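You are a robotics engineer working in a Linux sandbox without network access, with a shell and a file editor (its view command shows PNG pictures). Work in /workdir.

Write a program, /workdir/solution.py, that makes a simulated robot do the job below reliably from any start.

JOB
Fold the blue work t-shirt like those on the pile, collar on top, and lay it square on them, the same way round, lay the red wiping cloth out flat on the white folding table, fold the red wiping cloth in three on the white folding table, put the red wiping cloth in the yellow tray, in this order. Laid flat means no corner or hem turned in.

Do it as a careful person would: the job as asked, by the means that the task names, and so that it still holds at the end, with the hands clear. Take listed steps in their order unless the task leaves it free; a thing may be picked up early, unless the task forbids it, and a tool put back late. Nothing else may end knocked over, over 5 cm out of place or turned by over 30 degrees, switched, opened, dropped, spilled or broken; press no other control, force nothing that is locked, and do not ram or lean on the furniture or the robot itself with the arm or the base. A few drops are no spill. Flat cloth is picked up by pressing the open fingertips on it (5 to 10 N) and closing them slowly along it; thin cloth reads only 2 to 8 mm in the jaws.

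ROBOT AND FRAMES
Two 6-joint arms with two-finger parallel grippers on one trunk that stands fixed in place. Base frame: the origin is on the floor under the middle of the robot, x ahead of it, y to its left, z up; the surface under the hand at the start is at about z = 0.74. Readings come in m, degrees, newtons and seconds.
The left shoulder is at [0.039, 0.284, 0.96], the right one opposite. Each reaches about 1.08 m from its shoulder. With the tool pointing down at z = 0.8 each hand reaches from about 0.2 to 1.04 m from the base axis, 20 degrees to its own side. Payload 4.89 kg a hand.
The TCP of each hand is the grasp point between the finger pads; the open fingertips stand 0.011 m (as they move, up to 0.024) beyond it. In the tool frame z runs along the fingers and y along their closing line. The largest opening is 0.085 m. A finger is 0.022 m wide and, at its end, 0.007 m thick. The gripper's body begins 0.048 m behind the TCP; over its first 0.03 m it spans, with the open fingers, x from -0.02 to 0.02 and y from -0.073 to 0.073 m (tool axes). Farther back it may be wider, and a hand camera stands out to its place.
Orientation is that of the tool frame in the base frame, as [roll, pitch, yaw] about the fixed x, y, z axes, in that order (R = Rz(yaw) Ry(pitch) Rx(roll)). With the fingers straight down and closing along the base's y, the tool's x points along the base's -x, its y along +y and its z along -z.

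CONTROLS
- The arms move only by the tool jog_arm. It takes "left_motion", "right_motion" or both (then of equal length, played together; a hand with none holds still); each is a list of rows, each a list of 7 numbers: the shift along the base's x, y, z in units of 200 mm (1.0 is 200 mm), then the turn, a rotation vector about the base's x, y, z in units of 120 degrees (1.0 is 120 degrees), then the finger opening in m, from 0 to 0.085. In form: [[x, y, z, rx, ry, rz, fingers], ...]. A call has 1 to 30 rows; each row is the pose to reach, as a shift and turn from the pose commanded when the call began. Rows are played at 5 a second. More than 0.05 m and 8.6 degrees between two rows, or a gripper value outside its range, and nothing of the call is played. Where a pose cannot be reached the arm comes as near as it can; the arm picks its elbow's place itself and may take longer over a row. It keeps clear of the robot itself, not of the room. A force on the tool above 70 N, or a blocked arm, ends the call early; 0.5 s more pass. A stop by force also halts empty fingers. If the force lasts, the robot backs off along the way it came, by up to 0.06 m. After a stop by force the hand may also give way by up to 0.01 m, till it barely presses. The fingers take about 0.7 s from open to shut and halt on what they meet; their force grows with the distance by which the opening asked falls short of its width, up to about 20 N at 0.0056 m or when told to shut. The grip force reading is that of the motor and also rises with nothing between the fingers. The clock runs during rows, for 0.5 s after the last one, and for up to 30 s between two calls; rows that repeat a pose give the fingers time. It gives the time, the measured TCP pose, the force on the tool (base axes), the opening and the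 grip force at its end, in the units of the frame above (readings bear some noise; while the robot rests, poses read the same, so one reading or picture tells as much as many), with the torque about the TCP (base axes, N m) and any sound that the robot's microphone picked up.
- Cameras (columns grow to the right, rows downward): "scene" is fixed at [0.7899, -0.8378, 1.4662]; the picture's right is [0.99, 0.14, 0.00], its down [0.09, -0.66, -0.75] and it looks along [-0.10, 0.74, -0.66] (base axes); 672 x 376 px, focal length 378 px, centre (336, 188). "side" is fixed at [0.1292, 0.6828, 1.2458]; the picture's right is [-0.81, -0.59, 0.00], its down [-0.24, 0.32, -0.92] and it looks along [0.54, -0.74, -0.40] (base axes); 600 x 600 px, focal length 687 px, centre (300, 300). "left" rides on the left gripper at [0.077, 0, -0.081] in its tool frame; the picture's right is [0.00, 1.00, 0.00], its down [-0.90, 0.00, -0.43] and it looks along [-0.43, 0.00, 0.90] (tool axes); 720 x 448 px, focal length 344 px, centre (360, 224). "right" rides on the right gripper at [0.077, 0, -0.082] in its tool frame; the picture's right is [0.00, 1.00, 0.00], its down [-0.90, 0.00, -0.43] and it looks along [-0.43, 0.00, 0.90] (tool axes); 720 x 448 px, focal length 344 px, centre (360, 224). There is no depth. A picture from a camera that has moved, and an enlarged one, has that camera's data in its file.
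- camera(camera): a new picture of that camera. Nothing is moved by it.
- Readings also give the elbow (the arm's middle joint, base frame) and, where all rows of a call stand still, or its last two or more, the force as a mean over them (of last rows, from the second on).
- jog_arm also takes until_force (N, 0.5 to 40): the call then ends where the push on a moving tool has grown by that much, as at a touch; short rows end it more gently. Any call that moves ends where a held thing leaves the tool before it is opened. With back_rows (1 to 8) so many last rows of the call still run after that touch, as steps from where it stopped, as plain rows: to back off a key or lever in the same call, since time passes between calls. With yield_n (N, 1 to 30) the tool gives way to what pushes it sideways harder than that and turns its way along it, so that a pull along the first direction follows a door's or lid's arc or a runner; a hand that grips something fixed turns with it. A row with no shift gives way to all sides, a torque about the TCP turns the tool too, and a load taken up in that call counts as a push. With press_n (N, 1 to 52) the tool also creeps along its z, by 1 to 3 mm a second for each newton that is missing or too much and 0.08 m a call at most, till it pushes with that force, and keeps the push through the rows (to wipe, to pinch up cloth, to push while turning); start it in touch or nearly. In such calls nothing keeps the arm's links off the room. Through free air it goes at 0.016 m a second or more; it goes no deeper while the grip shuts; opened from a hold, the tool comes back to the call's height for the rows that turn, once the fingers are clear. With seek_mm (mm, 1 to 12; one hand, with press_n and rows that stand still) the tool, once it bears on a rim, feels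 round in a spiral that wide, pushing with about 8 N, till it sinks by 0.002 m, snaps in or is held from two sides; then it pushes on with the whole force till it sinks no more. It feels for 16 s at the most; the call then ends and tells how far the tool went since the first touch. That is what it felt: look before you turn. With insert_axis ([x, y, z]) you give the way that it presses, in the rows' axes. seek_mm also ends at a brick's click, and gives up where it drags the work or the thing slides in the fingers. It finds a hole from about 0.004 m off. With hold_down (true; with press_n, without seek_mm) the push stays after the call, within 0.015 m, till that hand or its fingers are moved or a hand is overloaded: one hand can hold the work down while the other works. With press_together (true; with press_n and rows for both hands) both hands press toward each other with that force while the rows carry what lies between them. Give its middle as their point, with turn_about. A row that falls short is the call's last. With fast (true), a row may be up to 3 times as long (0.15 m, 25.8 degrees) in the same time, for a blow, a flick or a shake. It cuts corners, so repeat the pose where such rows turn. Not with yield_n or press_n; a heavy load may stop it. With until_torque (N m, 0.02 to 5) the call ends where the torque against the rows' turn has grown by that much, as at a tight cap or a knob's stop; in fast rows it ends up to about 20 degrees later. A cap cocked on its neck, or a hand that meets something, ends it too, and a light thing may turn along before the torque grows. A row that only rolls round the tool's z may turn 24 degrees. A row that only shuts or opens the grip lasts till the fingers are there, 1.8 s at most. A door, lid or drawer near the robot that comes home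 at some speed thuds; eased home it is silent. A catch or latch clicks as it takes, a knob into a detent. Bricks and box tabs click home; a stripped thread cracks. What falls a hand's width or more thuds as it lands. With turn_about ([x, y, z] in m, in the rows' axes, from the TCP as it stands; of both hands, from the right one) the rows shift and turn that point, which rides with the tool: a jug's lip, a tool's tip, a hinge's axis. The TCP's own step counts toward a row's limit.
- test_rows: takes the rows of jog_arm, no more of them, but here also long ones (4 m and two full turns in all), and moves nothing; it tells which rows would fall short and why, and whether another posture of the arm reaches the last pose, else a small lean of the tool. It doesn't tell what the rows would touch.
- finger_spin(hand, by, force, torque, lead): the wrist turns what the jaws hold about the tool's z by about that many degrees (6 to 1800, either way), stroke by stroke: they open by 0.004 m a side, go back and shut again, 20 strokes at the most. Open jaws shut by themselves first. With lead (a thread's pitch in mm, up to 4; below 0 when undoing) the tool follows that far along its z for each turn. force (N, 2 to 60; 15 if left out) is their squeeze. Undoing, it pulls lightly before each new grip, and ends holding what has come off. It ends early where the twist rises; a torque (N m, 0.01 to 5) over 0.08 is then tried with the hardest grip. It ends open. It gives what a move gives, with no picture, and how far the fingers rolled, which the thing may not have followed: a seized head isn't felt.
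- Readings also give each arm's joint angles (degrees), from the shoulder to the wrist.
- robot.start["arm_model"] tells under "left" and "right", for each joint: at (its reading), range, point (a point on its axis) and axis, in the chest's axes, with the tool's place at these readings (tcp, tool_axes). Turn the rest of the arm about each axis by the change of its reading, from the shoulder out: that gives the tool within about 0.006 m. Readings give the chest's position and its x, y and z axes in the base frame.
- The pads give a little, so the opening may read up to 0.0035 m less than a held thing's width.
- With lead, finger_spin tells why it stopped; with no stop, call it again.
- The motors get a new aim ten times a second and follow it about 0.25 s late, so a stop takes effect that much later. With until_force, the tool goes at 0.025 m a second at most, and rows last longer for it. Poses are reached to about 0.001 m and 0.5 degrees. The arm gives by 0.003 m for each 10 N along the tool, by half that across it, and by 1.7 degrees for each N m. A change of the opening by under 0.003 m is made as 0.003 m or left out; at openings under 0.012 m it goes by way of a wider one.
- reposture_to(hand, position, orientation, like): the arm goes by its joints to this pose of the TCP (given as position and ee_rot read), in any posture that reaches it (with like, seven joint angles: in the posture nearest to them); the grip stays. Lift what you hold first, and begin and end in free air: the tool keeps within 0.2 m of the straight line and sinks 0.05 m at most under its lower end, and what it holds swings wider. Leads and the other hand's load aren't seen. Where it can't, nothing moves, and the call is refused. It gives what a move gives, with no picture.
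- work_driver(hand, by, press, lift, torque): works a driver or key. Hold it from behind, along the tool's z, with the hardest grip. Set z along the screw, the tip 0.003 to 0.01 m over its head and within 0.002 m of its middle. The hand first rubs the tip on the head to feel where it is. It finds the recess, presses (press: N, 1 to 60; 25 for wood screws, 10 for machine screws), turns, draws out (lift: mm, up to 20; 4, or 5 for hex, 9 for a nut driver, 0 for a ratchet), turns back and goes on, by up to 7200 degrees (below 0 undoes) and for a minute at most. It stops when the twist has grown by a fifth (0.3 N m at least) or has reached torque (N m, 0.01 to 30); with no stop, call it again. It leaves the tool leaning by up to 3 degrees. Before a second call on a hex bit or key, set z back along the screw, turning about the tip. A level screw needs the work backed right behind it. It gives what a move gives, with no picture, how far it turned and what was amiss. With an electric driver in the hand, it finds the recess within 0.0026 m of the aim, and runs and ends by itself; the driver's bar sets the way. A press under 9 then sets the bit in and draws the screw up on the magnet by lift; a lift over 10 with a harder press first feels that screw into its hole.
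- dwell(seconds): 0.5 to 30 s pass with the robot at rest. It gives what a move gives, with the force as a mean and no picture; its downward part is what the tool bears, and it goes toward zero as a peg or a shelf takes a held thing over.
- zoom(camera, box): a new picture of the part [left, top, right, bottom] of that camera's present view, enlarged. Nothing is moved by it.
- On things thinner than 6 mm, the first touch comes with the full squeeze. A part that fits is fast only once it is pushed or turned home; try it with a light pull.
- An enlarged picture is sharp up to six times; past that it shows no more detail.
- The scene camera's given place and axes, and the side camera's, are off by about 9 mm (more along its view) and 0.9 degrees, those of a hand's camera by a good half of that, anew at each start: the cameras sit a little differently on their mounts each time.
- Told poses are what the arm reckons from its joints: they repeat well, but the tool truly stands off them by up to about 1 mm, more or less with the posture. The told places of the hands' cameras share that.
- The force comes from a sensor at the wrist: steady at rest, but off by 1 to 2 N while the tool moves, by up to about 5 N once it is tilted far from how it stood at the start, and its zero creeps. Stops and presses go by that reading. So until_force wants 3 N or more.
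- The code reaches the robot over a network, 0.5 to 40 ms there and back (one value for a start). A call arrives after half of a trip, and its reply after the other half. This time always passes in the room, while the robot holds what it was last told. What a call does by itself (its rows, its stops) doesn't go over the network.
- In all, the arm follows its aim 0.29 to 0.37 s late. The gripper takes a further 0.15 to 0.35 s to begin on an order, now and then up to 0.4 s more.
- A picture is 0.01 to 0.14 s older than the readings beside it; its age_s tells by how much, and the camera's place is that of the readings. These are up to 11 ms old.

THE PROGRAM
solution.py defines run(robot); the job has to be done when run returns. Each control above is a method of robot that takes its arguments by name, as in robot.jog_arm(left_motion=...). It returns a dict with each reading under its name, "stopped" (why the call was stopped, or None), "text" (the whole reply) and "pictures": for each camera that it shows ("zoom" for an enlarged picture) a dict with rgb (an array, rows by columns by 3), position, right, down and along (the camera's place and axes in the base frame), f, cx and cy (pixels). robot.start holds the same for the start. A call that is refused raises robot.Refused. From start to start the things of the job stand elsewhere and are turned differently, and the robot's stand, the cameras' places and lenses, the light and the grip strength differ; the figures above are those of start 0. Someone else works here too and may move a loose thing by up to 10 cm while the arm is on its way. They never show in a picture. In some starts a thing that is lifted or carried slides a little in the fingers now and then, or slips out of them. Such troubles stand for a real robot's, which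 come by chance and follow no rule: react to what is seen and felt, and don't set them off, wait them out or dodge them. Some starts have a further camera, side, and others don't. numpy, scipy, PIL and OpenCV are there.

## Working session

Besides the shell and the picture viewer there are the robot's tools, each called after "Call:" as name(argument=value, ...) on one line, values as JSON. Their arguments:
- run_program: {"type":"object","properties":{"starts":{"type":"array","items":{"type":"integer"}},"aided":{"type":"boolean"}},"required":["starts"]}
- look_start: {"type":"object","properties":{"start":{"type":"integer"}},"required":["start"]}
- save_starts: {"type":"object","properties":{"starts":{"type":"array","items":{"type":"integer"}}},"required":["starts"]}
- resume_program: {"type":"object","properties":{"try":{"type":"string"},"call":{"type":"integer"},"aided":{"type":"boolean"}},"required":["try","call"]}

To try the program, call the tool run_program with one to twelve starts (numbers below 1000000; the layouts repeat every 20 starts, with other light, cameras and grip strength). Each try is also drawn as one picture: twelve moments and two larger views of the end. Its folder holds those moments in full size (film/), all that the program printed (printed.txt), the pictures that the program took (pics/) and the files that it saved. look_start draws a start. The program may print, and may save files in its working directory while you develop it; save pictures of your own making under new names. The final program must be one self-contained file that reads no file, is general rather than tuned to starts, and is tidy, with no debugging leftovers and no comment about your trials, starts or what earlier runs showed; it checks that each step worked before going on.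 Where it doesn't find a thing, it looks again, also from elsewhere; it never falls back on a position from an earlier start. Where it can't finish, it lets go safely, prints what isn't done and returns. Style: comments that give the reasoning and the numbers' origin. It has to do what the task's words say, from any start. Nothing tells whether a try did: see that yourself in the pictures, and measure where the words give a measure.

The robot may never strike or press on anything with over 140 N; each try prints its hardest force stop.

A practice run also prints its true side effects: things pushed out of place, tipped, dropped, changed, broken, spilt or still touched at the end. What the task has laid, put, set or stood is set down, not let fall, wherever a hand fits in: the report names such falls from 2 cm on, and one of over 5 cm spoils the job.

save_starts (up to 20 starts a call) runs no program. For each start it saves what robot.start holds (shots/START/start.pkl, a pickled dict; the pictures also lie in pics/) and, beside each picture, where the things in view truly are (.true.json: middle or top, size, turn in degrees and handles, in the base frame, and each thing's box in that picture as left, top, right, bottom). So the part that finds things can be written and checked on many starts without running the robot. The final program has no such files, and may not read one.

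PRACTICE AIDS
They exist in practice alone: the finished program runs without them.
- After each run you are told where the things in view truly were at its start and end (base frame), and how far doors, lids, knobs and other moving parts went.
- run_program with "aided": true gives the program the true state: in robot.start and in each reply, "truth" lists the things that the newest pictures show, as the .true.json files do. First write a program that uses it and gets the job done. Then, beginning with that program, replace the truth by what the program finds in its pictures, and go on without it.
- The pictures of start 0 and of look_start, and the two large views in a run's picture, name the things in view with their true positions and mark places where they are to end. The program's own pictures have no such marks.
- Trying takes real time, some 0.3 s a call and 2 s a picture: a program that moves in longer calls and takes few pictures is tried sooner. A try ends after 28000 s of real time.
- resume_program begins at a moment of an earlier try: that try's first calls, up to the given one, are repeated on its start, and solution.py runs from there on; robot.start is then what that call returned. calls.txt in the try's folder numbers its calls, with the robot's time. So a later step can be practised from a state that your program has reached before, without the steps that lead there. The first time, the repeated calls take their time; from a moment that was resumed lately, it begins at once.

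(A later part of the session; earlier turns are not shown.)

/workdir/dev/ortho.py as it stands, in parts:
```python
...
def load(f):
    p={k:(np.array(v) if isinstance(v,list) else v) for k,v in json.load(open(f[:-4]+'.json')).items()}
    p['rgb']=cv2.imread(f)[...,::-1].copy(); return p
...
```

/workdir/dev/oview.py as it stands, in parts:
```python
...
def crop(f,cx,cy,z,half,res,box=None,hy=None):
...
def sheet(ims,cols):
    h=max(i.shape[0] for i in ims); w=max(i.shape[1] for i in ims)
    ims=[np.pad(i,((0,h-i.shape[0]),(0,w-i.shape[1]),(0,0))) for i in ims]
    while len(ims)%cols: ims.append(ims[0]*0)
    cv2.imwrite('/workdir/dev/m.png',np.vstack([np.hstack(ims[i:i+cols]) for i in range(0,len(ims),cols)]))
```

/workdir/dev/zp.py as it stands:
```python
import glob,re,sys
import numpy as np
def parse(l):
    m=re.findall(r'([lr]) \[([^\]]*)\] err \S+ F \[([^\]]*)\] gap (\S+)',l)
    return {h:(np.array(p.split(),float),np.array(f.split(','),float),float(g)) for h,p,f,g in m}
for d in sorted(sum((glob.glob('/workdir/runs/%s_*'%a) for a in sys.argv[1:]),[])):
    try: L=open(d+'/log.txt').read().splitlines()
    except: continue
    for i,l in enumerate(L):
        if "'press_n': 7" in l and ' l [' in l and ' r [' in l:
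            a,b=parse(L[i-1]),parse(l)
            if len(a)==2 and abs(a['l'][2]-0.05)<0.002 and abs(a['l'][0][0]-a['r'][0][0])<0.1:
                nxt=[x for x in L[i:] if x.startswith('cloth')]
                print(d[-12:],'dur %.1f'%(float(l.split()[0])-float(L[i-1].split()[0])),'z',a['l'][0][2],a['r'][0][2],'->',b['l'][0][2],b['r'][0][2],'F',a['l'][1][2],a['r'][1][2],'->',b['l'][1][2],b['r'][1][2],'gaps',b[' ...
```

View /workdir/dev/m_packs.png

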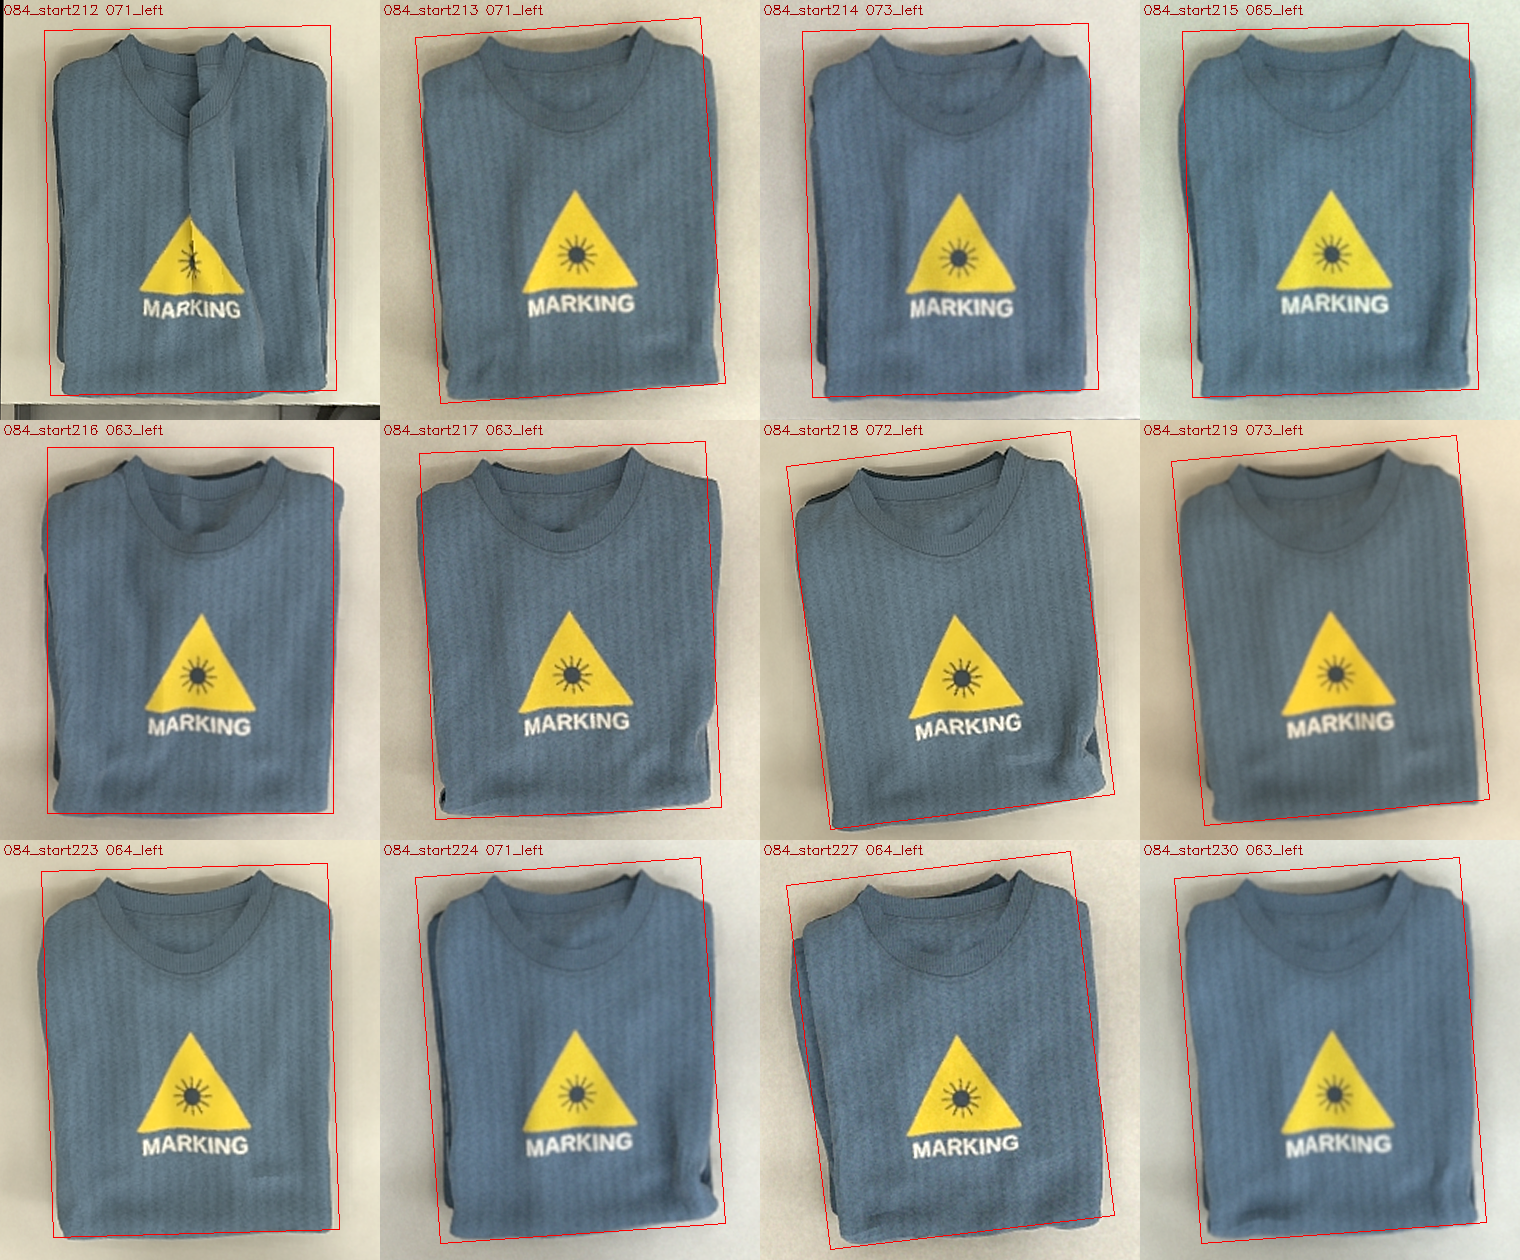

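View /workdir/dev/m.png

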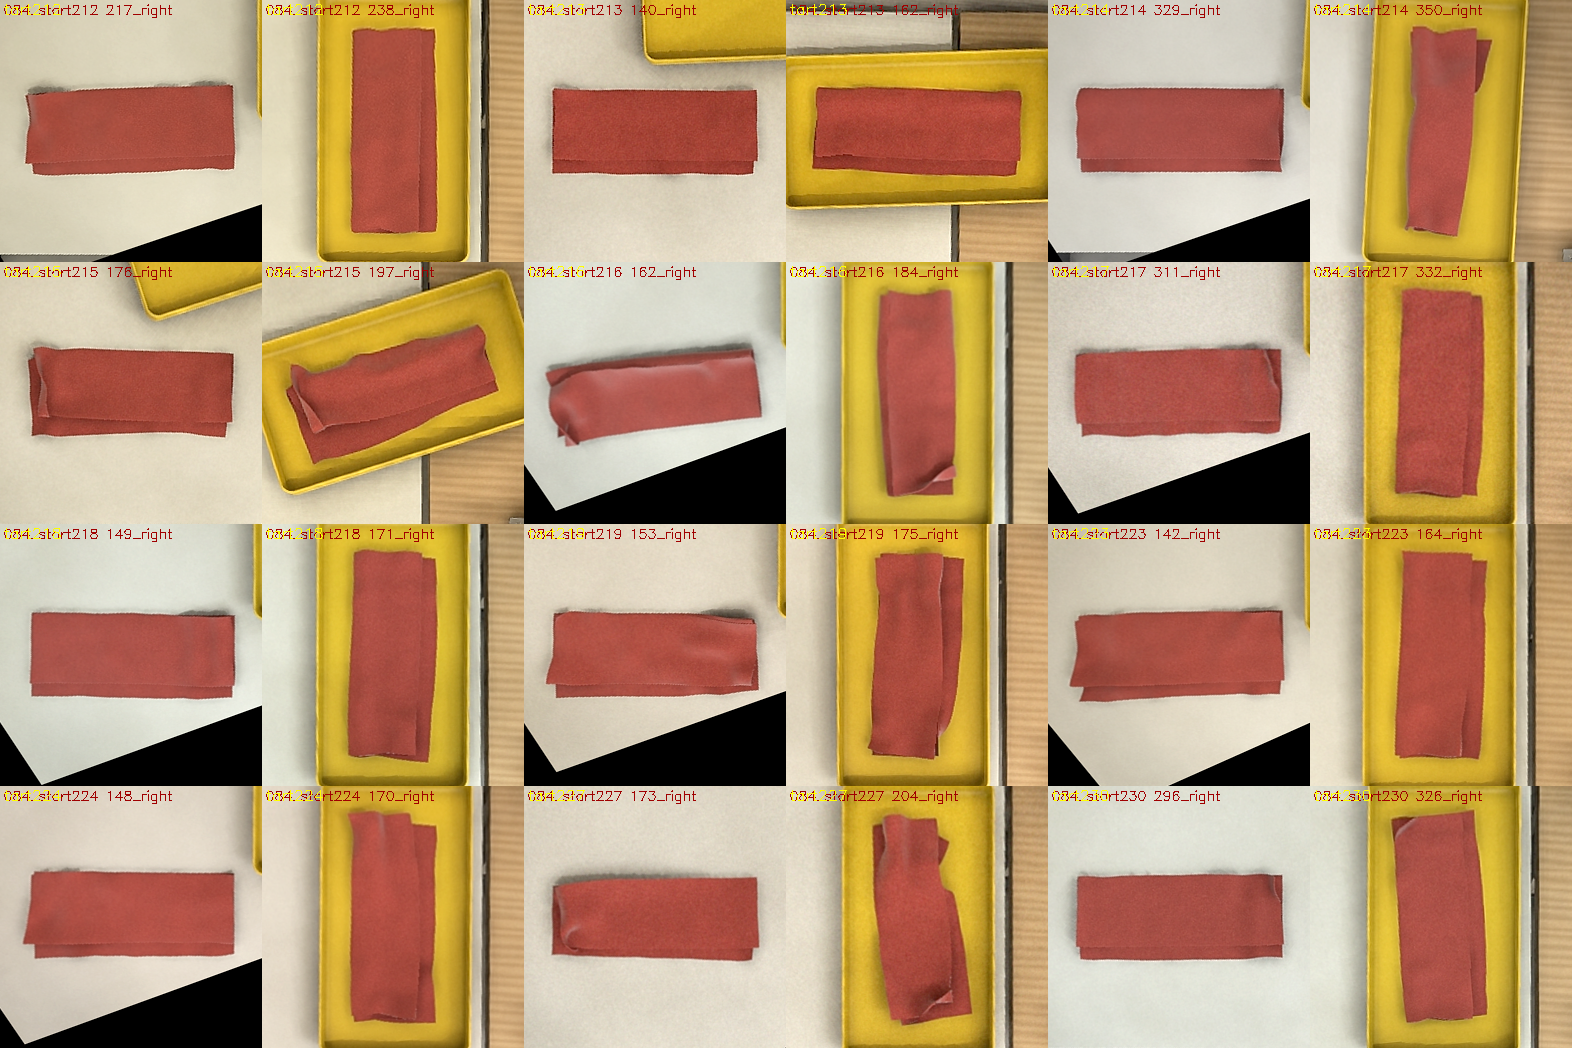

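```bash
cd /workdir; cat dev/oview.py; head -60 runs/084_start212/log.txt | cut -c1-260; ls runs/084_start212/pics | grep png | head -30 | tr '\n' ' '; python3 dev/zp.py 084
```

```text
"""oview.py z half res cols file:cx:cy ...   calibrated ortho crops"""
import sys,re,os; sys.path.insert(0,'/workdir/dev')
from ortho import load
import numpy as np,cv2
from scipy.spatial.transform import Rotation
def errs(f):
    d=os.path.dirname(os.path.dirname(f))
    try: return eval([l for l in open(d+'/log.txt') if l.startswith('errors')][-1][7:])
    except Exception: return {'left':[0]*6,'right':[0]*6}
def crop(f,cx,cy,z,half,res,box=None,hy=None):
    p=load(f); e=np.array(errs(f).get(f[:-4].split('_')[-1],[0]*6))
    A=np.array([p['right'],p['down'],p['along']]); pos=p['position']+e[:3]@A; A=Rotation.from_rotvec(e[3:]).as_matrix()@A
    hy=hy or half
    X,Y=np.meshgrid(np.arange(cx+half,cx-half+1e-9,-res),np.arange(cy+hy,cy-hy+1e-9,-res),indexing='ij')
    D=(np.dstack([X,Y,np.full_like(X,z)])-pos)@A.T
    u=p['cx']-.5+p['f']*D[...,0]/D[...,2]; v=p['cy']-.5+p['f']*D[...,1]/D[...,2]
    im=cv2.remap(p['rgb'],u.astype('f4'),v.astype('f4'),cv2.INTER_CUBIC)[...,::-1]
    im=np.clip(im*(225/np.percentile(im,97)),0,255); im=(255*(im/255.)**0.85).astype(np.uint8).copy()
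    if box:
        L,W,yaw=box; c,s=np.cos(np.radians(yaw)),np.sin(np.radians(yaw))
        pts=[((hy-(a*L/2*s+b*W/2*c))/res,(half-(a*L/2*c-b*W/2*s))/res) for a,b in((1,1),(1,-1),(-1,-1),(-1,1))]
        cv2.polylines(im,[np.round(pts).astype(np.int32)],True,(0,0,255),1)
    cv2.putText(im,f.split('/')[-3]+' '+os.path.basename(f)[:-4],(3,14),0,0.45,(0,0,160),1)
    return im
def sheet(ims,cols):
    h=max(i.shape[0] for i in ims); w=max(i.shape[1] for i in ims)
    ims=[np.pad(i,((0,h-i.shape[0]),(0,w-i.shape[1]),(0,0))) for i in ims]
    while len(ims)%cols: ims.append(ims[0]*0)
    cv2.imwrite('/workdir/dev/m.png',np.vstack([np.hstack(ims[i:i+cols]) for i in range(0,len(ims),cols)]))
  1.9 real   2 rows  6 l [0.526 0.3   1.178] err 0.001 F [0.4, -0.4, -0.7] gap 0.0851 r [ 0.527 -0.25   1.178] err 0.000 F [0.2, 0.3, 1.1] gap 0.0851   
   TRUTH blue work centre [0.718, 0.21, 0.742] own_corners [[0.351, 0.459, 0.742], [0.351, -0.039, 0.742], [0.9, -0.152, 0.741], [0.9, 0.572, 0.741]] corners [[0.351, 0.459, 0.742], [0.351, -0.039, 0.742], [0.891, -0.162, 0.742], [0.891, 0.582, 0.742]] neck [1
   TRUTH red wipin centre [0.582, -0.16, 0.757] own_corners [[0.522, -0.105, 0.741], [0.476, -0.196, 0.741], [0.714, -0.207, 0.773], [0.578, -0.05, 0.741]] corners [[0.476, -0.196, 0.741], [0.575, -0.24, 0.752], [0.714, -0.207, 0.773], [0.578, -0.05, 0.741]] t
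  4.8 real   4 rows 11 l [0.629 0.403 1.177] err 0.001 F [0.1, 0.3, -0.8] gap 0.0851 r [ 0.628 -0.034  1.177] err 0.001 F [0.1, -0.5, 0.5] gap 0.0851   
  7.7 real   3 rows 11 l [0.697 0.199 1.179] err 0.001 F [0.1, 0.3, 0.1] gap 0.0851 r [ 0.678 -0.26   1.179] err 0.001 F [-0.2, 0.0, -0.5] gap 0.0851   
 10.9 real   3 rows 12 l [0.6   0.343 1.183] err 0.001 F [0.8, -0.1, -0.4] gap 0.0851 r [ 0.529 -0.2    1.073] err 0.000 F [-0.4, -0.3, 0.8] gap 0.0851   
 15.7 real  12 rows  7 l [0.536 0.599 1.219] err 0.001 F [0.3, 0.2, -0.5] gap 0.0851   
pile [0.536 0.655] -1. 0.359 0.286
errors {'left': [0.00432, 0.00061, 0.01511, 0.00993, 0.01129, -0.00039], 'right': [0.00073, -0.00327, -0.00204, 0.00563, -0.00832, -0.01138]}
shirt [0.824 0.209] 0. -0.473 0.224 pile [0.536 0.655] -1. 0.359 0.286
 21.1 real   6 rows 23 l [0.989 0.077 0.778] err 0.001 F [0.0, -0.8, 0.6] gap 0.0490 r [0.376 0.072 0.767] err 0.001 F [-0.3, -0.4, 1.8] gap 0.0502   
 22.1 real   3 rows  2 l [0.989 0.077 0.747] err 0.000 F [-0.4, -0.8, 0.4] gap 0.0490 r [0.378 0.073 0.747] err 0.001 F [0.3, -0.7, 3.2] gap 0.0502   
 30.3 real 112 rows  7 l [0.99  0.077 0.747] err 0.000 F [-1.9, 0.0, 7.0] gap 0.0072 r [0.378 0.073 0.748] err 0.001 F [1.4, -0.2, 7.6] gap 0.0065 {'press_n': 7, 'insert_axis': [0, 0, -1]}  
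 36.2 real 105 rows 23 l [ 0.988 -0.003  0.761] err 0.006 F [-1.5, -0.9, 0.2] gap 0.0068 r [ 0.376 -0.007  0.767] err 0.001 F [0.0, 1.0, 2.4] gap 0.0042   
 39.3 real  26 rows  9 l [0.888 0.027 0.962] err 0.000 F [-0.4, -1.5, 0.4] gap 0.0350 r [ 0.376 -0.158  0.867] err 0.001 F [-0.9, 0.3, 2.6] gap 0.0353   
 42.8 real   5 rows 14 l [0.7   0.189 1.18 ] err 0.001 F [0.3, 0.4, -0.5] gap 0.0847 r [ 0.381 -0.28   0.99 ] err 0.001 F [-0.4, 1.3, -0.1] gap 0.0851   
   TRUTH blue work centre [0.716, 0.155, 0.744] own_corners [[0.346, 0.351, 0.742], [0.354, 0.045, 0.741], [0.907, 0.179, 0.741], [0.895, 0.47, 0.741]] corners [[0.346, 0.351, 0.742], [0.363, -0.029, 0.764], [1.008, -0.032, 0.748], [0.886, 0.48, 0.742]] neck [
shirt [0.82  0.107] hem -0.471 top 0.224 edges [[-0.104 -0.13  -0.132 -0.136 -0.138 -0.102]
 [ 0.244  0.246  0.248  0.326  0.324  0.258]]
 47.8 real   7 rows 21 l [0.98  0.244 0.777] err 0.001 F [-0.8, -0.5, 0.6] gap 0.0505 r [0.375 0.249 0.766] err 0.001 F [-0.2, -0.8, 1.7] gap 0.0498   
 48.8 real   4 rows  2 l [0.982 0.244 0.747] err 0.001 F [-0.5, -1.0, 0.7] gap 0.0505 r [0.375 0.249 0.748] err 0.001 F [-0.6, -0.8, 2.1] gap 0.0498   
 56.9 real 108 rows  7 l [0.982 0.244 0.747] err 0.001 F [-1.8, -0.2, 7.6] gap 0.0065 r [0.376 0.249 0.745] err 0.003 F [0.5, -1.9, 6.7] gap 0.0053 {'press_n': 7, 'insert_axis': [0, 0, -1]}  
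 61.9 real  88 rows 22 l [0.981 0.245 0.762] err 0.005 F [-1.7, -3.0, 0.3] gap 0.0049 r [0.374 0.249 0.763] err 0.003 F [0.5, -0.7, 1.7] gap 0.0030   
 64.9 real  30 rows  9 l [0.881 0.275 0.962] err 0.001 F [-0.7, -2.3, 0.5] gap 0.0350 r [0.374 0.098 0.863] err 0.001 F [0.1, 0.3, 2.0] gap 0.0353   
 68.7 real   4 rows 15 l [0.696 0.086 1.18 ] err 0.000 F [0.6, 0.8, -0.6] gap 0.0851 r [ 0.381 -0.279  0.99 ] err 0.001 F [-0.3, -0.2, -0.2] gap 0.0851   
   TRUTH blue work centre [0.718, 0.128, 0.747] own_corners [[0.351, 0.194, 0.742], [0.361, 0.054, 0.742], [0.904, 0.2, 0.741], [0.903, 0.059, 0.745]] corners [[0.357, 0.271, 0.742], [0.373, -0.013, 0.742], [1.005, -0.012, 0.748], [1.006, 0.263, 0.741]] neck [
shirt [0.822 0.13 ] hem -0.465 top 0.222 edges [[-0.145 -0.143 -0.135 -0.135 -0.141 -0.145]
 [ 0.143  0.135  0.135  0.129  0.131  0.135]]
 72.3 real   6 rows 14 l [0.536 0.604 1.221] err 0.001 F [0.6, -0.1, -0.6] gap 0.0851   
pile [0.536 0.655] -0.75 0.359 0.285
 75.3 real   3 rows 11 l [0.536 0.632 0.788] err 0.000 F [0.0, -0.2, 0.8] gap 0.0851   
 77.1 real   2 rows  2 l [0.536 0.632 0.765] err 0.027 F [0.1, -0.1, -0.2] gap 0.0851 {'until_force': 5} stopped in row 2 (left hand): the force on the tool changed by as much as was asked; the commanded pose now lies on the row's line, as far along as the too
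 78.3 real   2 rows  3 l [0.536 0.632 0.76 ] err 0.005 F [-0.4, -1.0, 4.6] gap 0.0851 {'press_n': 12}  
height 0.036
 81.6 real   5 rows 13 l [0.537 0.412 0.758] err 0.004 F [1.6, 5.7, 10.2] gap 0.0859 {'press_n': 12}  
 82.4 real   1 rows  1 l [0.535 0.41  0.793] err 0.005 F [0.2, -0.6, -0.4] gap 0.0851   
 85.2 real   3 rows 11 l [0.536 0.381 1.22 ] err 0.000 F [0.2, 0.3, -1.0] gap 0.0851   
pile [0.537 0.448] 1. 0.358 0.285
 88.2 real   4 rows 11 l [0.537 0.446 0.774] err 0.000 F [0.8, -0.4, 0.7] gap 0.0851   
 89.6 real   2 rows  2 l [0.537 0.446 0.763] err 0.039 F [0.3, -0.1, 0.2] gap 0.0851 {'until_force': 5} stopped in row 1 (left hand): the force on the tool changed by as much as was asked; the commanded pose now lies on the row's line, as far along as the tool
 90.8 real   2 rows  3 l [0.537 0.446 0.759] err 0.004 F [1.0, -1.8, 7.2] gap 0.0851 {'press_n': 12}  
height 0.035
 91.8 real   2 rows  2 l [0.536 0.431 0.759] err 0.002 F [0.1, 4.6, 8.5] gap 0.0855 {'press_n': 12}  
 92.7 real   1 rows  1 l [0.535 0.43  0.795] err 0.004 F [-0.1, 0.1, -0.2] gap 0.0851   
 95.5 real   4 rows 11 l [0.535 0.38  1.221] err 0.001 F [0.2, 0.7, -0.9] gap 0.0851   
pile [0.536 0.434] 1. 0.359 0.287
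 99.7 real   7 rows 14 l [0.684 0.193 0.775] err 0.001 F [-0.1, -1.3, 0.9] gap 0.0593 r [0.684 0.069 0.779] err 0.000 F [-0.7, 0.7, 1.0] gap 0.0597   
100.7 real  12 rows  2 l [0.683 0.192 0.746] err 0.001 F [-0.5, -0.8, 0.7] gap 0.0593 r [0.683 0.069 0.749] err 0.000 F [-0.5, 0.0, 1.8] gap 0.0597   
104.3 real  99 rows  7 l [0.684 0.192 0.746] err 0.001 F [-0.1, -1.1, 7.1] gap 0.0072 r [0.684 0.069 0.749] err 0.001 F [-0.2, 0.5, 7.3] gap 0.0080 {'press_n': 7, 'insert_axis': [0, 0, -1]}  
109.1 real 106 rows 20 l [0.724 0.502 1.149] err 0.004 F [-0.7, -2.3, -0.6] gap 0.0072 r [0.727 0.375 1.15 ] err 0.004 F [-0.7, 1.7, -0.7] gap 0.0072   
112.7 real  92 rows 15 l [0.378 0.495 0.798] err 0.001 F [0.6, -1.2, 1.7] gap 0.0072 r [0.381 0.368 0.798] err 0.002 F [1.6, 1.4, 3.5] gap 0.0072   
114.9 real  38 rows  5 l [0.362 0.495 0.878] err 0.001 F [-0.2, -0.8, -0.1] gap 0.0353 r [0.366 0.367 0.877] err 0.001 F [-0.1, 0.5, 1.1] gap 0.0353   
118.5 real   9 rows 15 r [ 0.38 -0.28  0.99] err 0.001 F [0.5, 0.7, -0.1] gap 0.0851 l [0.463 0.494 0.978] err 0.001 F [-0.4, -1.0, 0.5] gap 0.0353   
before [0.536 0.434] 1. 0.359 0.287
120.8 real   3 rows  8 l [0.536 0.382 1.22 ] err 0.000 F [0.3, 0.6, -1.1] gap 0.0847   
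   TRUTH blue work centre [0.517, 0.429, 0.791] own_corners [[0.662, 0.487, 0.792], [0.67, 0.38, 0.785], [0.592, 0.418, 0.784], [0.581, 0.361, 0.797]] corners [[0.361, 0.56, 0.802], [0.37, 0.301, 0.795], [0.68, 0.31, 0.795], [0.68, 0.564, 0.785]] neck [0.694, 
pile [0.53  0.433] 0. 0.363 0.278
after [0.53  0.433] 0. 0.363 0.278
square 0.009
124.0 real   5 rows 12 l [0.533 0.244 0.735] err 0.001 F [0.5, 0.2, -0.1] gap 0.0847   
000_left.png 000_right.png 000_scene.png 000_side.png 002_left.png 003_right.png 005_left.png 006_right.png 009_left.png 010_right.png 014_left.png 025_left.png 026_right.png 037_left.png 038_right.png 040_left.png 049_left.png 058_left.png 065_side.png 071_left.png 078_left.png 080_right.png 082_right.png 091_right.png 093_right.png 107_right.png 115_right.png 123_right.png 131_right.png 143_right.png 084_start212 dur 7.8 z 0.741 0.741 -> 0.741 0.741 F 0.4 1.0 -> 8.0 6.0 gaps 0.003 0.0019 area 0.0291 box 2.25 0.112 0.268 fill 0.97 shade
084_start213 dur 7.4 z 0.741 0.741 -> 0.74 0.741 F 0.6 0.3 -> 7.1 8.3 gaps 0.0023 0.0047 area 0.0289 box 0. 0.11 0.268 fill 0.982 shade
084_start214 dur 4.3 z 0.741 0.74 -> 0.741 0.741 F 0.1 0.2 -> 6.1 6.3 gaps 0.0021 0.0021 ] area 0.0284 box 0. 0.108 0.266 fill 0.99
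084_start215 dur 8.1 z 0.74 0.741 -> 0.741 0.741 F 0.6 0.9 -> 6.9 6.7 gaps 0.0065 0.002 area 0.0285 box 0. 0.115 0.265 fill 0.931 shade
084_start216 dur 3.5 z 0.741 0.741 -> 0.741 0.741 F -0.3 0.6 -> 8.6 6.8 gaps 0.0021 0.0021 ] area 0.0248 box 6.75 0.098 0.268 fill 0.948
084_start217 dur 7.9 z 0.741 0.741 -> 0.741 0.741 F 0.8 0.5 -> 6.2 8.5 gaps 0.0019 0.0024 area 0.0288 box 1.25 0.112 0.268 fill 0.962 shade
084_start218 dur 3.8 z 0.741 0.742 -> 0.741 0.741 F 0.6 0.1 -> 8.0 10.0 gaps 0.0019 0.0019 area 0.0288 box -0.5 0.111 0.268 fill 0.963 shade
084_start219 dur 8.1 z 0.742 0.741 -> 0.741 0.741 F 1.2 -0.5 -> 6.7 7.3 gaps 0.0047 0.0031 ] area 0.0283 box 0. 0.11 0.27 fill 0.956
084_start223 dur 8.0 z 0.741 0.741 -> 0.741 0.741 F 0.1 0.9 -> 6.6 8.7 gaps 0.0024 0.0019 area 0.0290 box 2.25 0.113 0.269 fill 0.952 shade
084_start224 dur 7.3 z 0.74 0.741 -> 0.741 0.741 F 0.4 0.5 -> 6.1 6.6 gaps 0.0023 0.0023 ] area 0.0287 box 0. 0.112 0.266 fill 0.963
084_start227 dur 7.8 z 0.741 0.741 -> 0.74 0.741 F 0.5 1.3 -> 6.6 6.7 gaps 0.0042 0.0019 ] area 0.0272 box 0. 0.108 0.27 fill 0.934
084_start230 dur 11.6 z 0.741 0.742 -> 0.741 0.74 F 0.7 0.1 -> 6.8 6.7 gaps 0.002 0.0024 area 0.0291 box 0. 0.112 0.27 fill 0.963 shade
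```

```bash
cd /workdir; cat > dev/sstrip.py <<'E'
"""sstrip.py K RUN...: the shirt after its K-th side fold (1, 2)"""
import sys,glob,re; sys.path.insert(0,'/workdir/dev')
from oview import *
ims=[]; K=int(sys.argv[1])
for d in sys.argv[2:]:
    L=open(d+'/log.txt').read()
    m=re.findall(r'^shirt \[ *([-\d.]+) +([-\d.]+) *\] hem',L,re.M)
    fs=[f for f in sorted(glob.glob(d+'/pics/*left.png')) if abs(load(f)['position'][2]-1.30)<0.004 and int(os.path.basename(f)[:3])>15]
    x,y=map(float,m[K-1]); im=crop(fs[K-1],x-0.12,y+(0.08 if K==1 else 0),0.744,0.37,0.0014,None,0.25 if K==1 else 0.17)
    g=cv2.cvtColor(im,cv2.COLOR_BGR2LAB); g[...,0]=cv2.createCLAHE(2.5,(3,3)).apply(g[...,0]); ims.append(cv2.cvtColor(g,cv2.COLOR_LAB2BGR))
sheet(ims,6 if K==2 else 4)
E
python3 dev/sstrip.py 2 runs/084_*
```

```text
(no output)
```

View /workdir/dev/m.png

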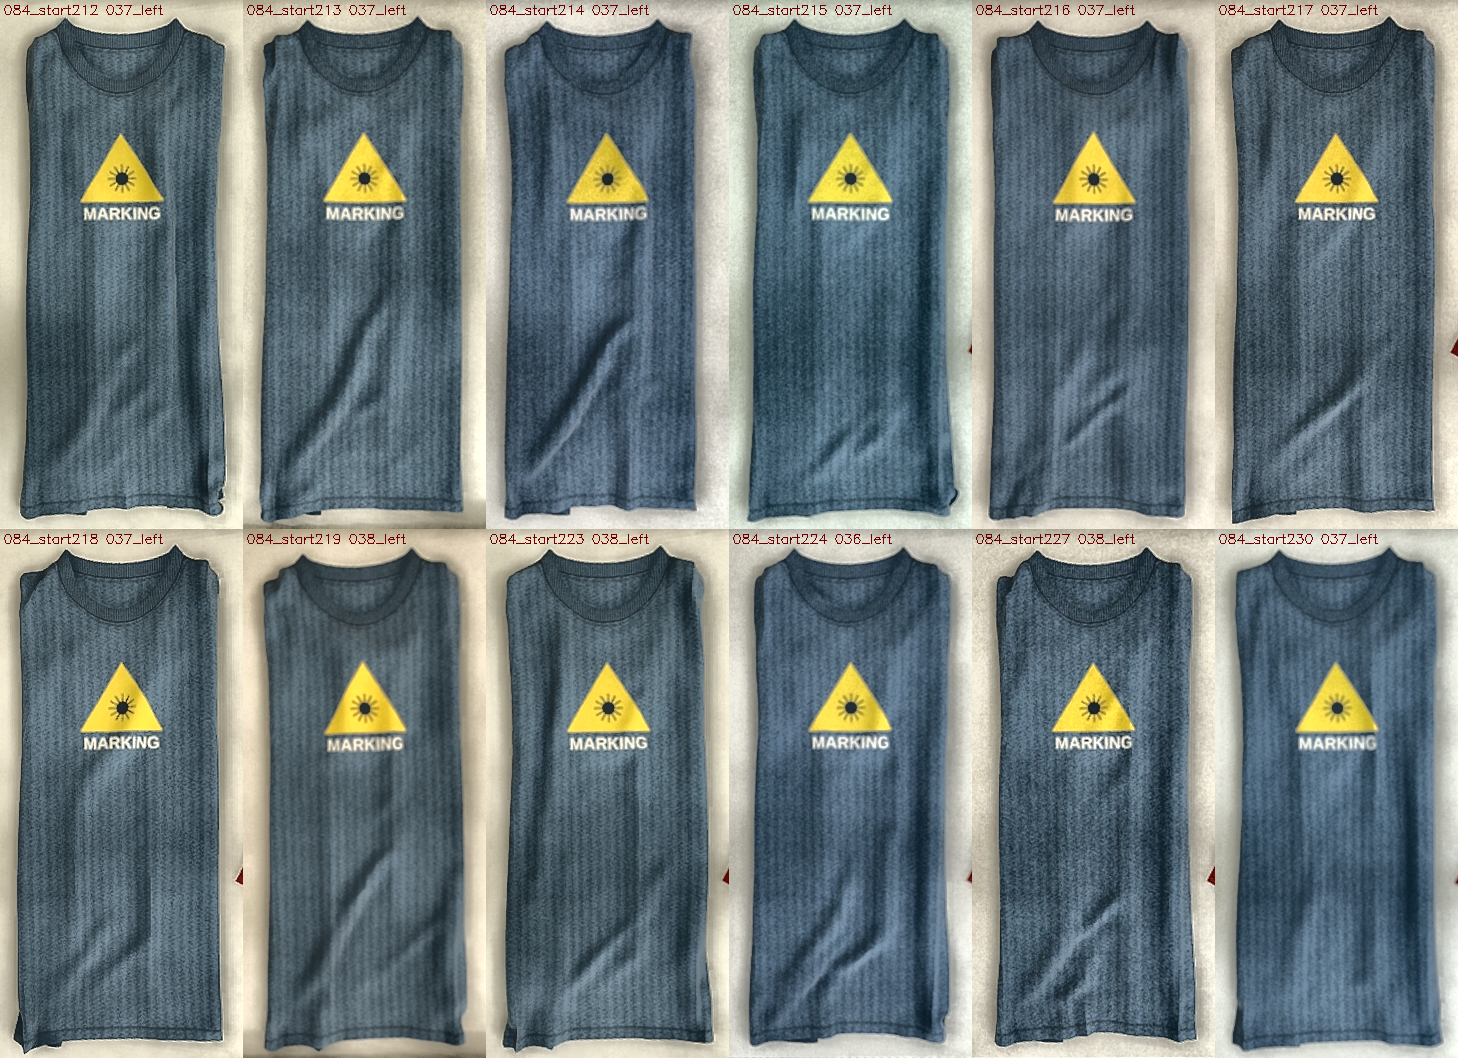

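```bash
cd /workdir; ls runs/084_*/pics/0[56]*_side.png; python3 - <<'E'
import glob,cv2,numpy as np
fs=sorted(glob.glob('/workdir/runs/084_*/pics/0[56]*_side.png'))
ims=[]
for f in fs:
    im=cv2.imread(f); im=cv2.resize(im[0:560,0:420],None,fx=0.9,fy=0.9); im=np.clip((im/255.)**0.7*255,0,255).astype(np.uint8); cv2.putText(im,f.split('/')[-3],(3,14),0,0.5,(0,255,255),1); ims.append(im)
while len(ims)%4: ims.append(ims[0]*0)
cv2.imwrite('/workdir/dev/m.png',np.vstack([np.hstack(ims[i:i+4]) for i in range(0,len(ims),4)]))
E
grep -n "spread" dev/e*.py | head; ls dev/e*.py
```

```text
runs/084_start212/pics/065_side.png
runs/084_start213/pics/065_side.png
runs/084_start214/pics/066_side.png
runs/084_start215/pics/058_side.png
runs/084_start216/pics/056_side.png
runs/084_start217/pics/056_side.png
runs/084_start218/pics/066_side.png
runs/084_start219/pics/067_side.png
runs/084_start223/pics/057_side.png
runs/084_start224/pics/065_side.png
runs/084_start227/pics/058_side.png
runs/084_start230/pics/057_side.png
dev/e1.py:2:    P.update([dict(spread=0.06,ll=15),dict(spread=0.06,ll=30),dict(spread=0.068,ll=15)][variant()%3]); print(P)
dev/e10.py:5:    P.update([dict(spread=0.073, ldraw=0.025), dict(spread=0.073, ldraw=0.012), dict(spread=0.078, ldraw=0.025), dict(spread=0.078, ldraw=0.012)][k],
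dev/e2.py:13:        spread_cloth(arms,(c.corners[i],c.corners[j]),spot)
dev/e2.py:16:    P.update([dict(spread=0.06,ll=15),dict(spread=0.056,ll=15),dict(spread=0.06,ll=25)][variant()%3]); print(P)
dev/e1.py
dev/e10.py
dev/e11.py
dev/e12.py
dev/e13.py
dev/e14.py
dev/e15.py
dev/e16.py
dev/e2.py
dev/e3.py
dev/e4.py
dev/e4lib.py
dev/e5.py
dev/e6.py
dev/e7.py
dev/e8.py
dev/e9.py
dev/exp_fold1.py
```

View /workdir/dev/m.png

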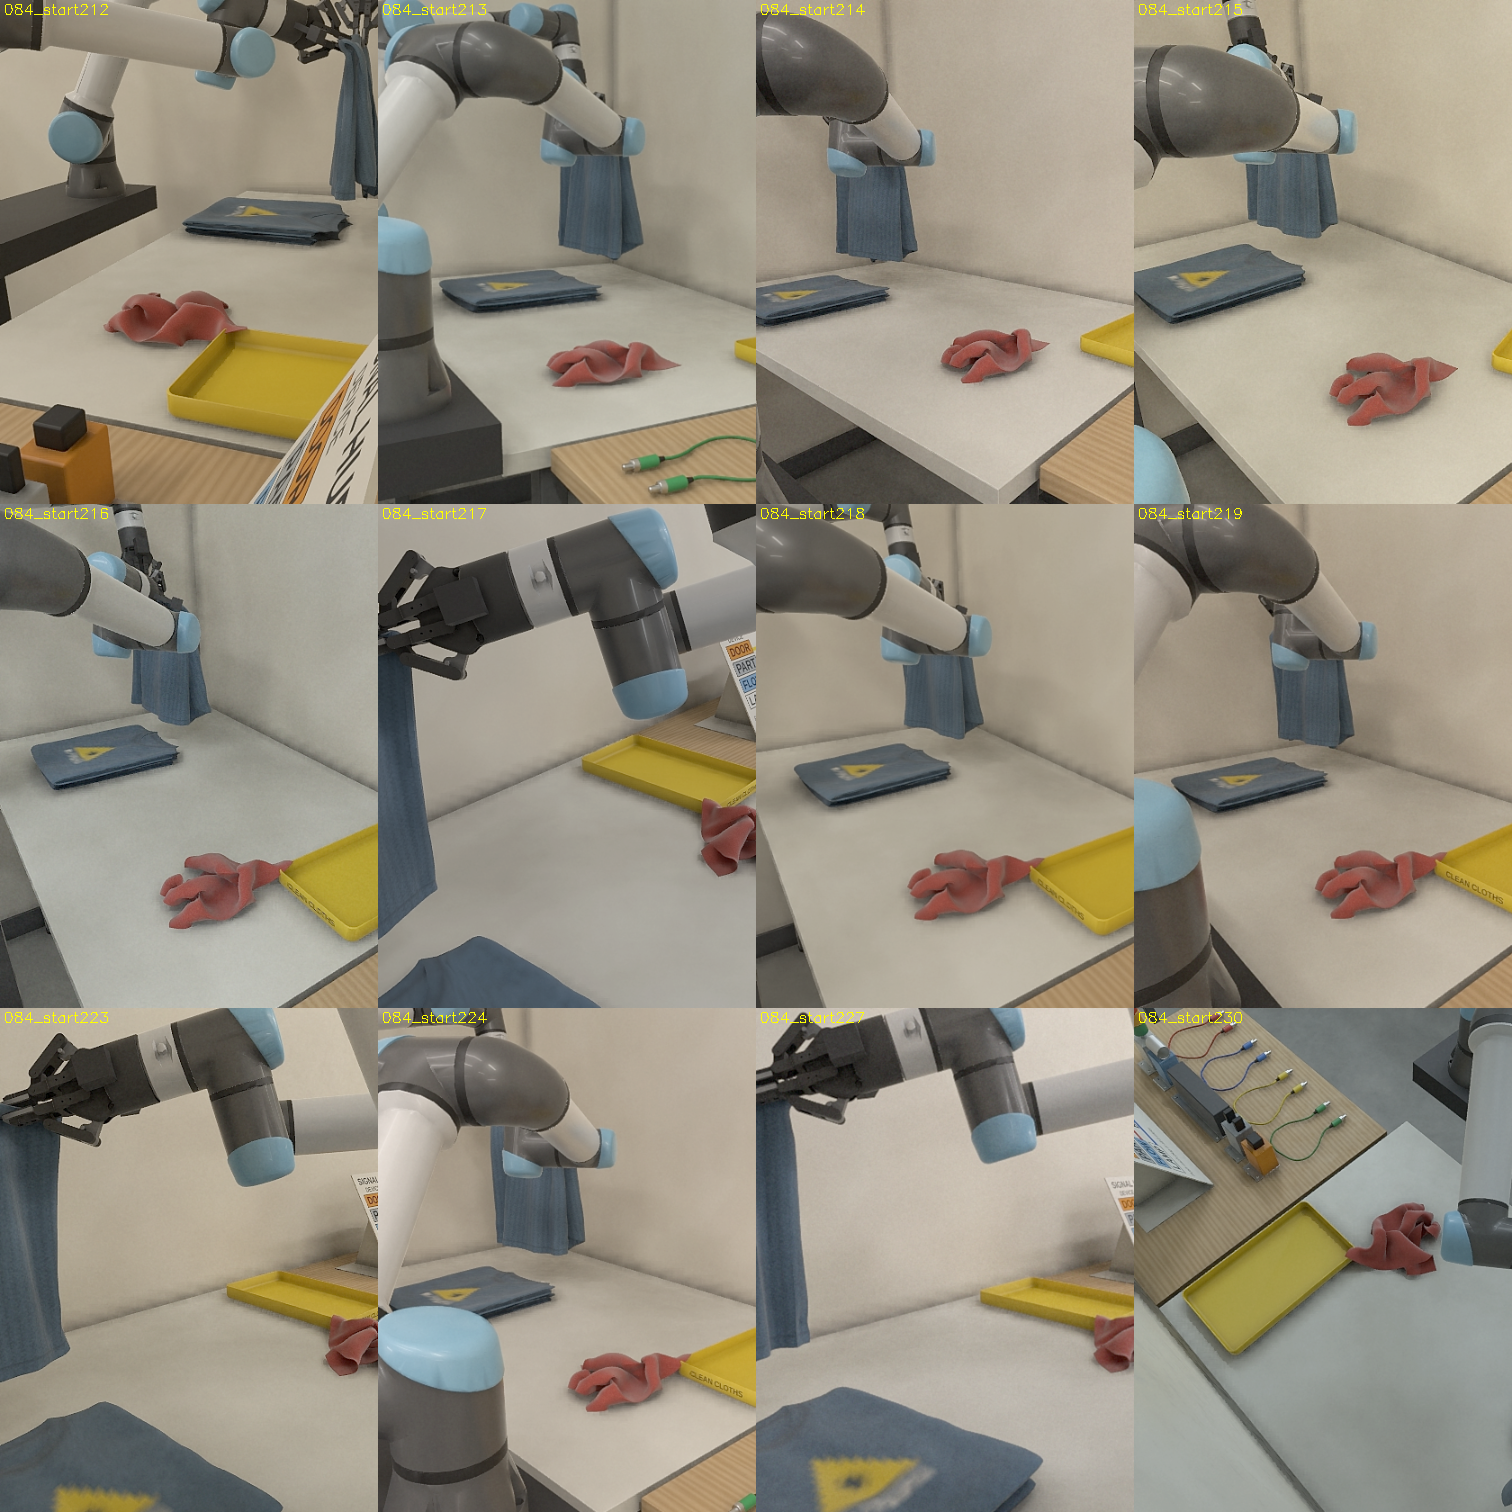

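```bash
cd /workdir; cat dev/e10.py; cat > dev/pleat.py <<'E'
import sys,glob,re; sys.path.insert(0,'/workdir/dev')
from oview import *
from scipy import ndimage
for d in sys.argv[1:]:
    try: L=open(d+'/log.txt').read()
    except: continue
    m=re.findall(r'before \[ *([-\d.]+) +([-\d.]+) *\] ([-\d.]+)',L)
    if not m: continue
    b=list(map(float,m[-1])); best=None
    for f in sorted(glob.glob(d+'/pics/*left.png')):
        if np.hypot(*(load(f)['position'][:2]-b[:2]))<0.006: best=f
    if best is None: continue
    im=crop(best,b[0],b[1],0.787,0.24,0.001).astype(float)+6; im[:20]=200
    M=np.log(im[...,0]/im[...,2]); bg=np.median(M[22:60]); Y=(M-bg)<-0.6; M=(M-bg)>0.25
    lab,n=ndimage.label(ndimage.binary_opening(M,iterations=2)); M=ndimage.binary_fill_holes(lab==np.argmax(np.bincount(lab.ravel())[1:])+1)
    Y=ndimage.binary_fill_holes(Y&M)
    i,j=np.nonzero(M); x=0.24-i*0.001; y=0.24-j*0.001; c,s=np.cos(np.radians(b[2])),np.sin(np.radians(b[2])); u=x*c+y*s; v=-x*s+y*c
    e=[(v[abs(u-k)<0.008].max()*1000,v[abs(u-k)<0.008].min()*1000) for k in (-0.16,0,0.12)]
    st=re.findall(r'edges \[\[(.*?)\]\s*\[(.*?)\]\]',L,re.S)[-1]; w=np.array(st[1].split(),float)-np.array(st[0].split(),float)
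    g=re.findall(r"l \[(.*?)\] err.* r \[(.*?)\] err .*\{'press_n': 7",L)
    try: sp=(float(g[2][0].split()[1])-float(g[2][1].split()[1]))/2
    except: continue
    print(d[5:],'strip %d top %d spread %.0f inset %.0f'%(w[2]*1000,w[-1]*1000,sp*1000,(w[2]/2-sp)*1000),'print',Y.sum(),'W',*['%d'%(a-b) for a,b in e],'max',int(max(max(a,-b) for a,b in e)))
E
python3 dev/pleat.py $(ls -d runs/0[5-8]* ) 2>/dev/null
```

```text
@guarded
def run(arms, eyes):
    k = variant() % 4
    P.update([dict(spread=0.073, ldraw=0.025), dict(spread=0.073, ldraw=0.012), dict(spread=0.078, ldraw=0.025), dict(spread=0.078, ldraw=0.012)][k],
             sh=0.003, hem=-0.006, lhem=-0.004, stop=True)
    note('variant', k, P)
    fold_shirt(arms, eyes, survey(eyes))
057_start106 strip 280 top 290 spread 54 inset 86 print 5333 W 268 289 297 max 152
057_start107 strip 268 top 282 spread 54 inset 80 print 4212 W 260 279 285 max 152
057_start110 strip 278 top 290 spread 54 inset 86 print 5160 W 275 280 283 max 148
057_start112 strip 278 top 294 spread 54 inset 86 print 5428 W 270 281 303 max 160
057_start113 strip 274 top 278 spread 54 inset 83 print 5191 W 271 287 297 max 149
057_start114 strip 277 top 288 spread 54 inset 85 print 5247 W 265 278 280 max 149
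059_start0 strip 274 top 270 spread 74 inset 63 print 5275 W 270 289 288 max 149
059_start1 strip 268 top 256 spread 116 inset 18 print 5168 W 263 323 347 max 175
059_start10 strip 272 top 278 spread 64 inset 72 print 5349 W 263 293 303 max 155
059_start11 strip 266 top 260 spread 116 inset 17 print 5085 W 263 320 345 max 173
059_start2 strip 272 top 260 spread 92 inset 44 print 5223 W 258 292 313 max 161
059_start3 strip 274 top 274 spread 73 inset 64 print 5347 W 268 288 296 max 150
059_start4 strip 270 top 262 spread 92 inset 43 print 5162 W 261 287 318 max 163
059_start6 strip 274 top 274 spread 74 inset 64 print 4958 W 267 297 296 max 153
059_start7 strip 280 top 282 spread 64 inset 77 print 5557 W 269 272 280 max 143
059_start8 strip 272 top 264 spread 92 inset 44 print 5313 W 269 309 328 max 173
059_start9 strip 284 top 292 spread 64 inset 79 print 5307 W 279 282 287 max 145
060_start12 strip 266 top 276 spread 64 inset 70 print 5232 W 259 280 295 max 156
060_start13 strip 274 top 284 spread 67 inset 70 print 5370 W 264 280 291 max 147
060_start14 strip 276 top 274 spread 68 inset 70 print 5503 W 264 283 299 max 152
060_start15 strip 268 top 278 spread 63 inset 71 print 5270 W 262 279 291 max 150
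060_start16 strip 269 top 272 spread 64 inset 70 print 5362 W 265 276 294 max 151
060_start17 strip 268 top 284 spread 64 inset 70 print 5391 W 270 293 309 max 155
060_start18 strip 264 top 276 spread 68 inset 64 print 5480 W 260 277 294 max 152
060_start19 strip 270 top 274 spread 68 inset 68 print 5347 W 261 290 304 max 152
060_start20 strip 268 top 280 spread 68 inset 66 print 5454 W 264 274 292 max 150
060_start21 strip 274 top 278 spread 64 inset 74 print 5225 W 268 289 296 max 152
060_start22 strip 268 top 280 spread 68 inset 66 print 5350 W 261 284 296 max 153
060_start23 strip 272 top 272 spread 63 inset 73 print 5161 W 262 272 296 max 152
061_start24 strip 276 top 285 spread 62 inset 76 print 5259 W 266 285 286 max 149
061_start25 strip 272 top 284 spread 60 inset 77 print 5333 W 264 269 278 max 140
061_start26 strip 278 top 280 spread 57 inset 82 print 5341 W 270 268 275 max 144
061_start27 strip 274 top 286 spread 56 inset 81 print 4838 W 265 274 278 max 140
061_start28 strip 274 top 278 spread 60 inset 77 print 5020 W 265 282 295 max 153
061_start29 strip 276 top 286 spread 58 inset 80 print 5370 W 271 289 292 max 156
061_start30 strip 276 top 282 spread 58 inset 81 print 5287 W 273 286 293 max 151
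061_start31 strip 278 top 286 spread 64 inset 76 print 5370 W 274 290 295 max 153
061_start32 strip 276 top 284 spread 62 inset 76 print 5349 W 272 277 286 max 145
061_start33 strip 278 top 282 spread 59 inset 80 print 5368 W 274 279 286 max 145
061_start34 strip 278 top 276 spread 59 inset 80 print 5225 W 266 282 283 max 148
061_start35 strip 288 top 284 spread 66 inset 77 print 5119 W 270 284 296 max 151
080_start200 strip 285 top 290 spread 67 inset 75 print 5189 W 274 298 298 max 153
080_start201 strip 282 top 280 spread 68 inset 73 print 5382 W 274 280 281 max 142
080_start202 strip 290 top 286 spread 70 inset 75 print 4817 W 281 303 297 max 153
080_start203 strip 278 top 288 spread 64 inset 75 print 5386 W 276 283 290 max 147
080_start204 strip 280 top 288 spread 66 inset 75 print 5346 W 270 290 307 max 159
080_start205 strip 282 top 272 spread 68 inset 74 print 5321 W 268 288 296 max 154
080_start206 strip 278 top 286 spread 66 inset 74 print 5341 W 274 290 297 max 152
080_start207 strip 274 top 280 spread 62 inset 75 print 5344 W 264 277 288 max 147
080_start208 strip 272 top 282 spread 62 inset 75 print 5126 W 262 278 291 max 155
080_start209 strip 270 top 280 spread 60 inset 75 print 5315 W 261 271 280 max 145
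080_start210 strip 276 top 286 spread 66 inset 72 print 5266 W 275 288 297 max 149
080_start211 strip 280 top 282 spread 66 inset 74 print 5325 W 269 294 297 max 150
084_start212 strip 270 top 280 spread 62 inset 74 print 3973 W 263 265 271 max 137
084_start213 strip 278 top 284 spread 66 inset 74 print 5495 W 270 285 290 max 151
084_start214 strip 267 top 266 spread 59 inset 75 print 5342 W 259 271 280 max 143
084_start215 strip 274 top 280 spread 64 inset 74 print 5448 W 266 285 291 max 147
084_start216 strip 276 top 277 spread 65 inset 73 print 5041 W 273 290 296 max 151
084_start217 strip 282 top 288 spread 67 inset 74 print 5264 W 268 287 302 max 155
084_start218 strip 284 top 280 spread 68 inset 75 print 5380 W 272 284 286 max 146
084_start219 strip 276 top 278 spread 64 inset 74 print 5290 W 265 276 281 max 142
084_start223 strip 282 top 282 spread 66 inset 75 print 5314 W 272 281 288 max 144
084_start224 strip 272 top 278 spread 62 inset 74 print 5481 W 267 274 285 max 150
084_start227 strip 270 top 280 spread 62 inset 73 print 5341 W 265 296 299 max 153
084_start230 strip 276 top 288 spread 64 inset 75 print 5231 W 267 275 283 max 148
```

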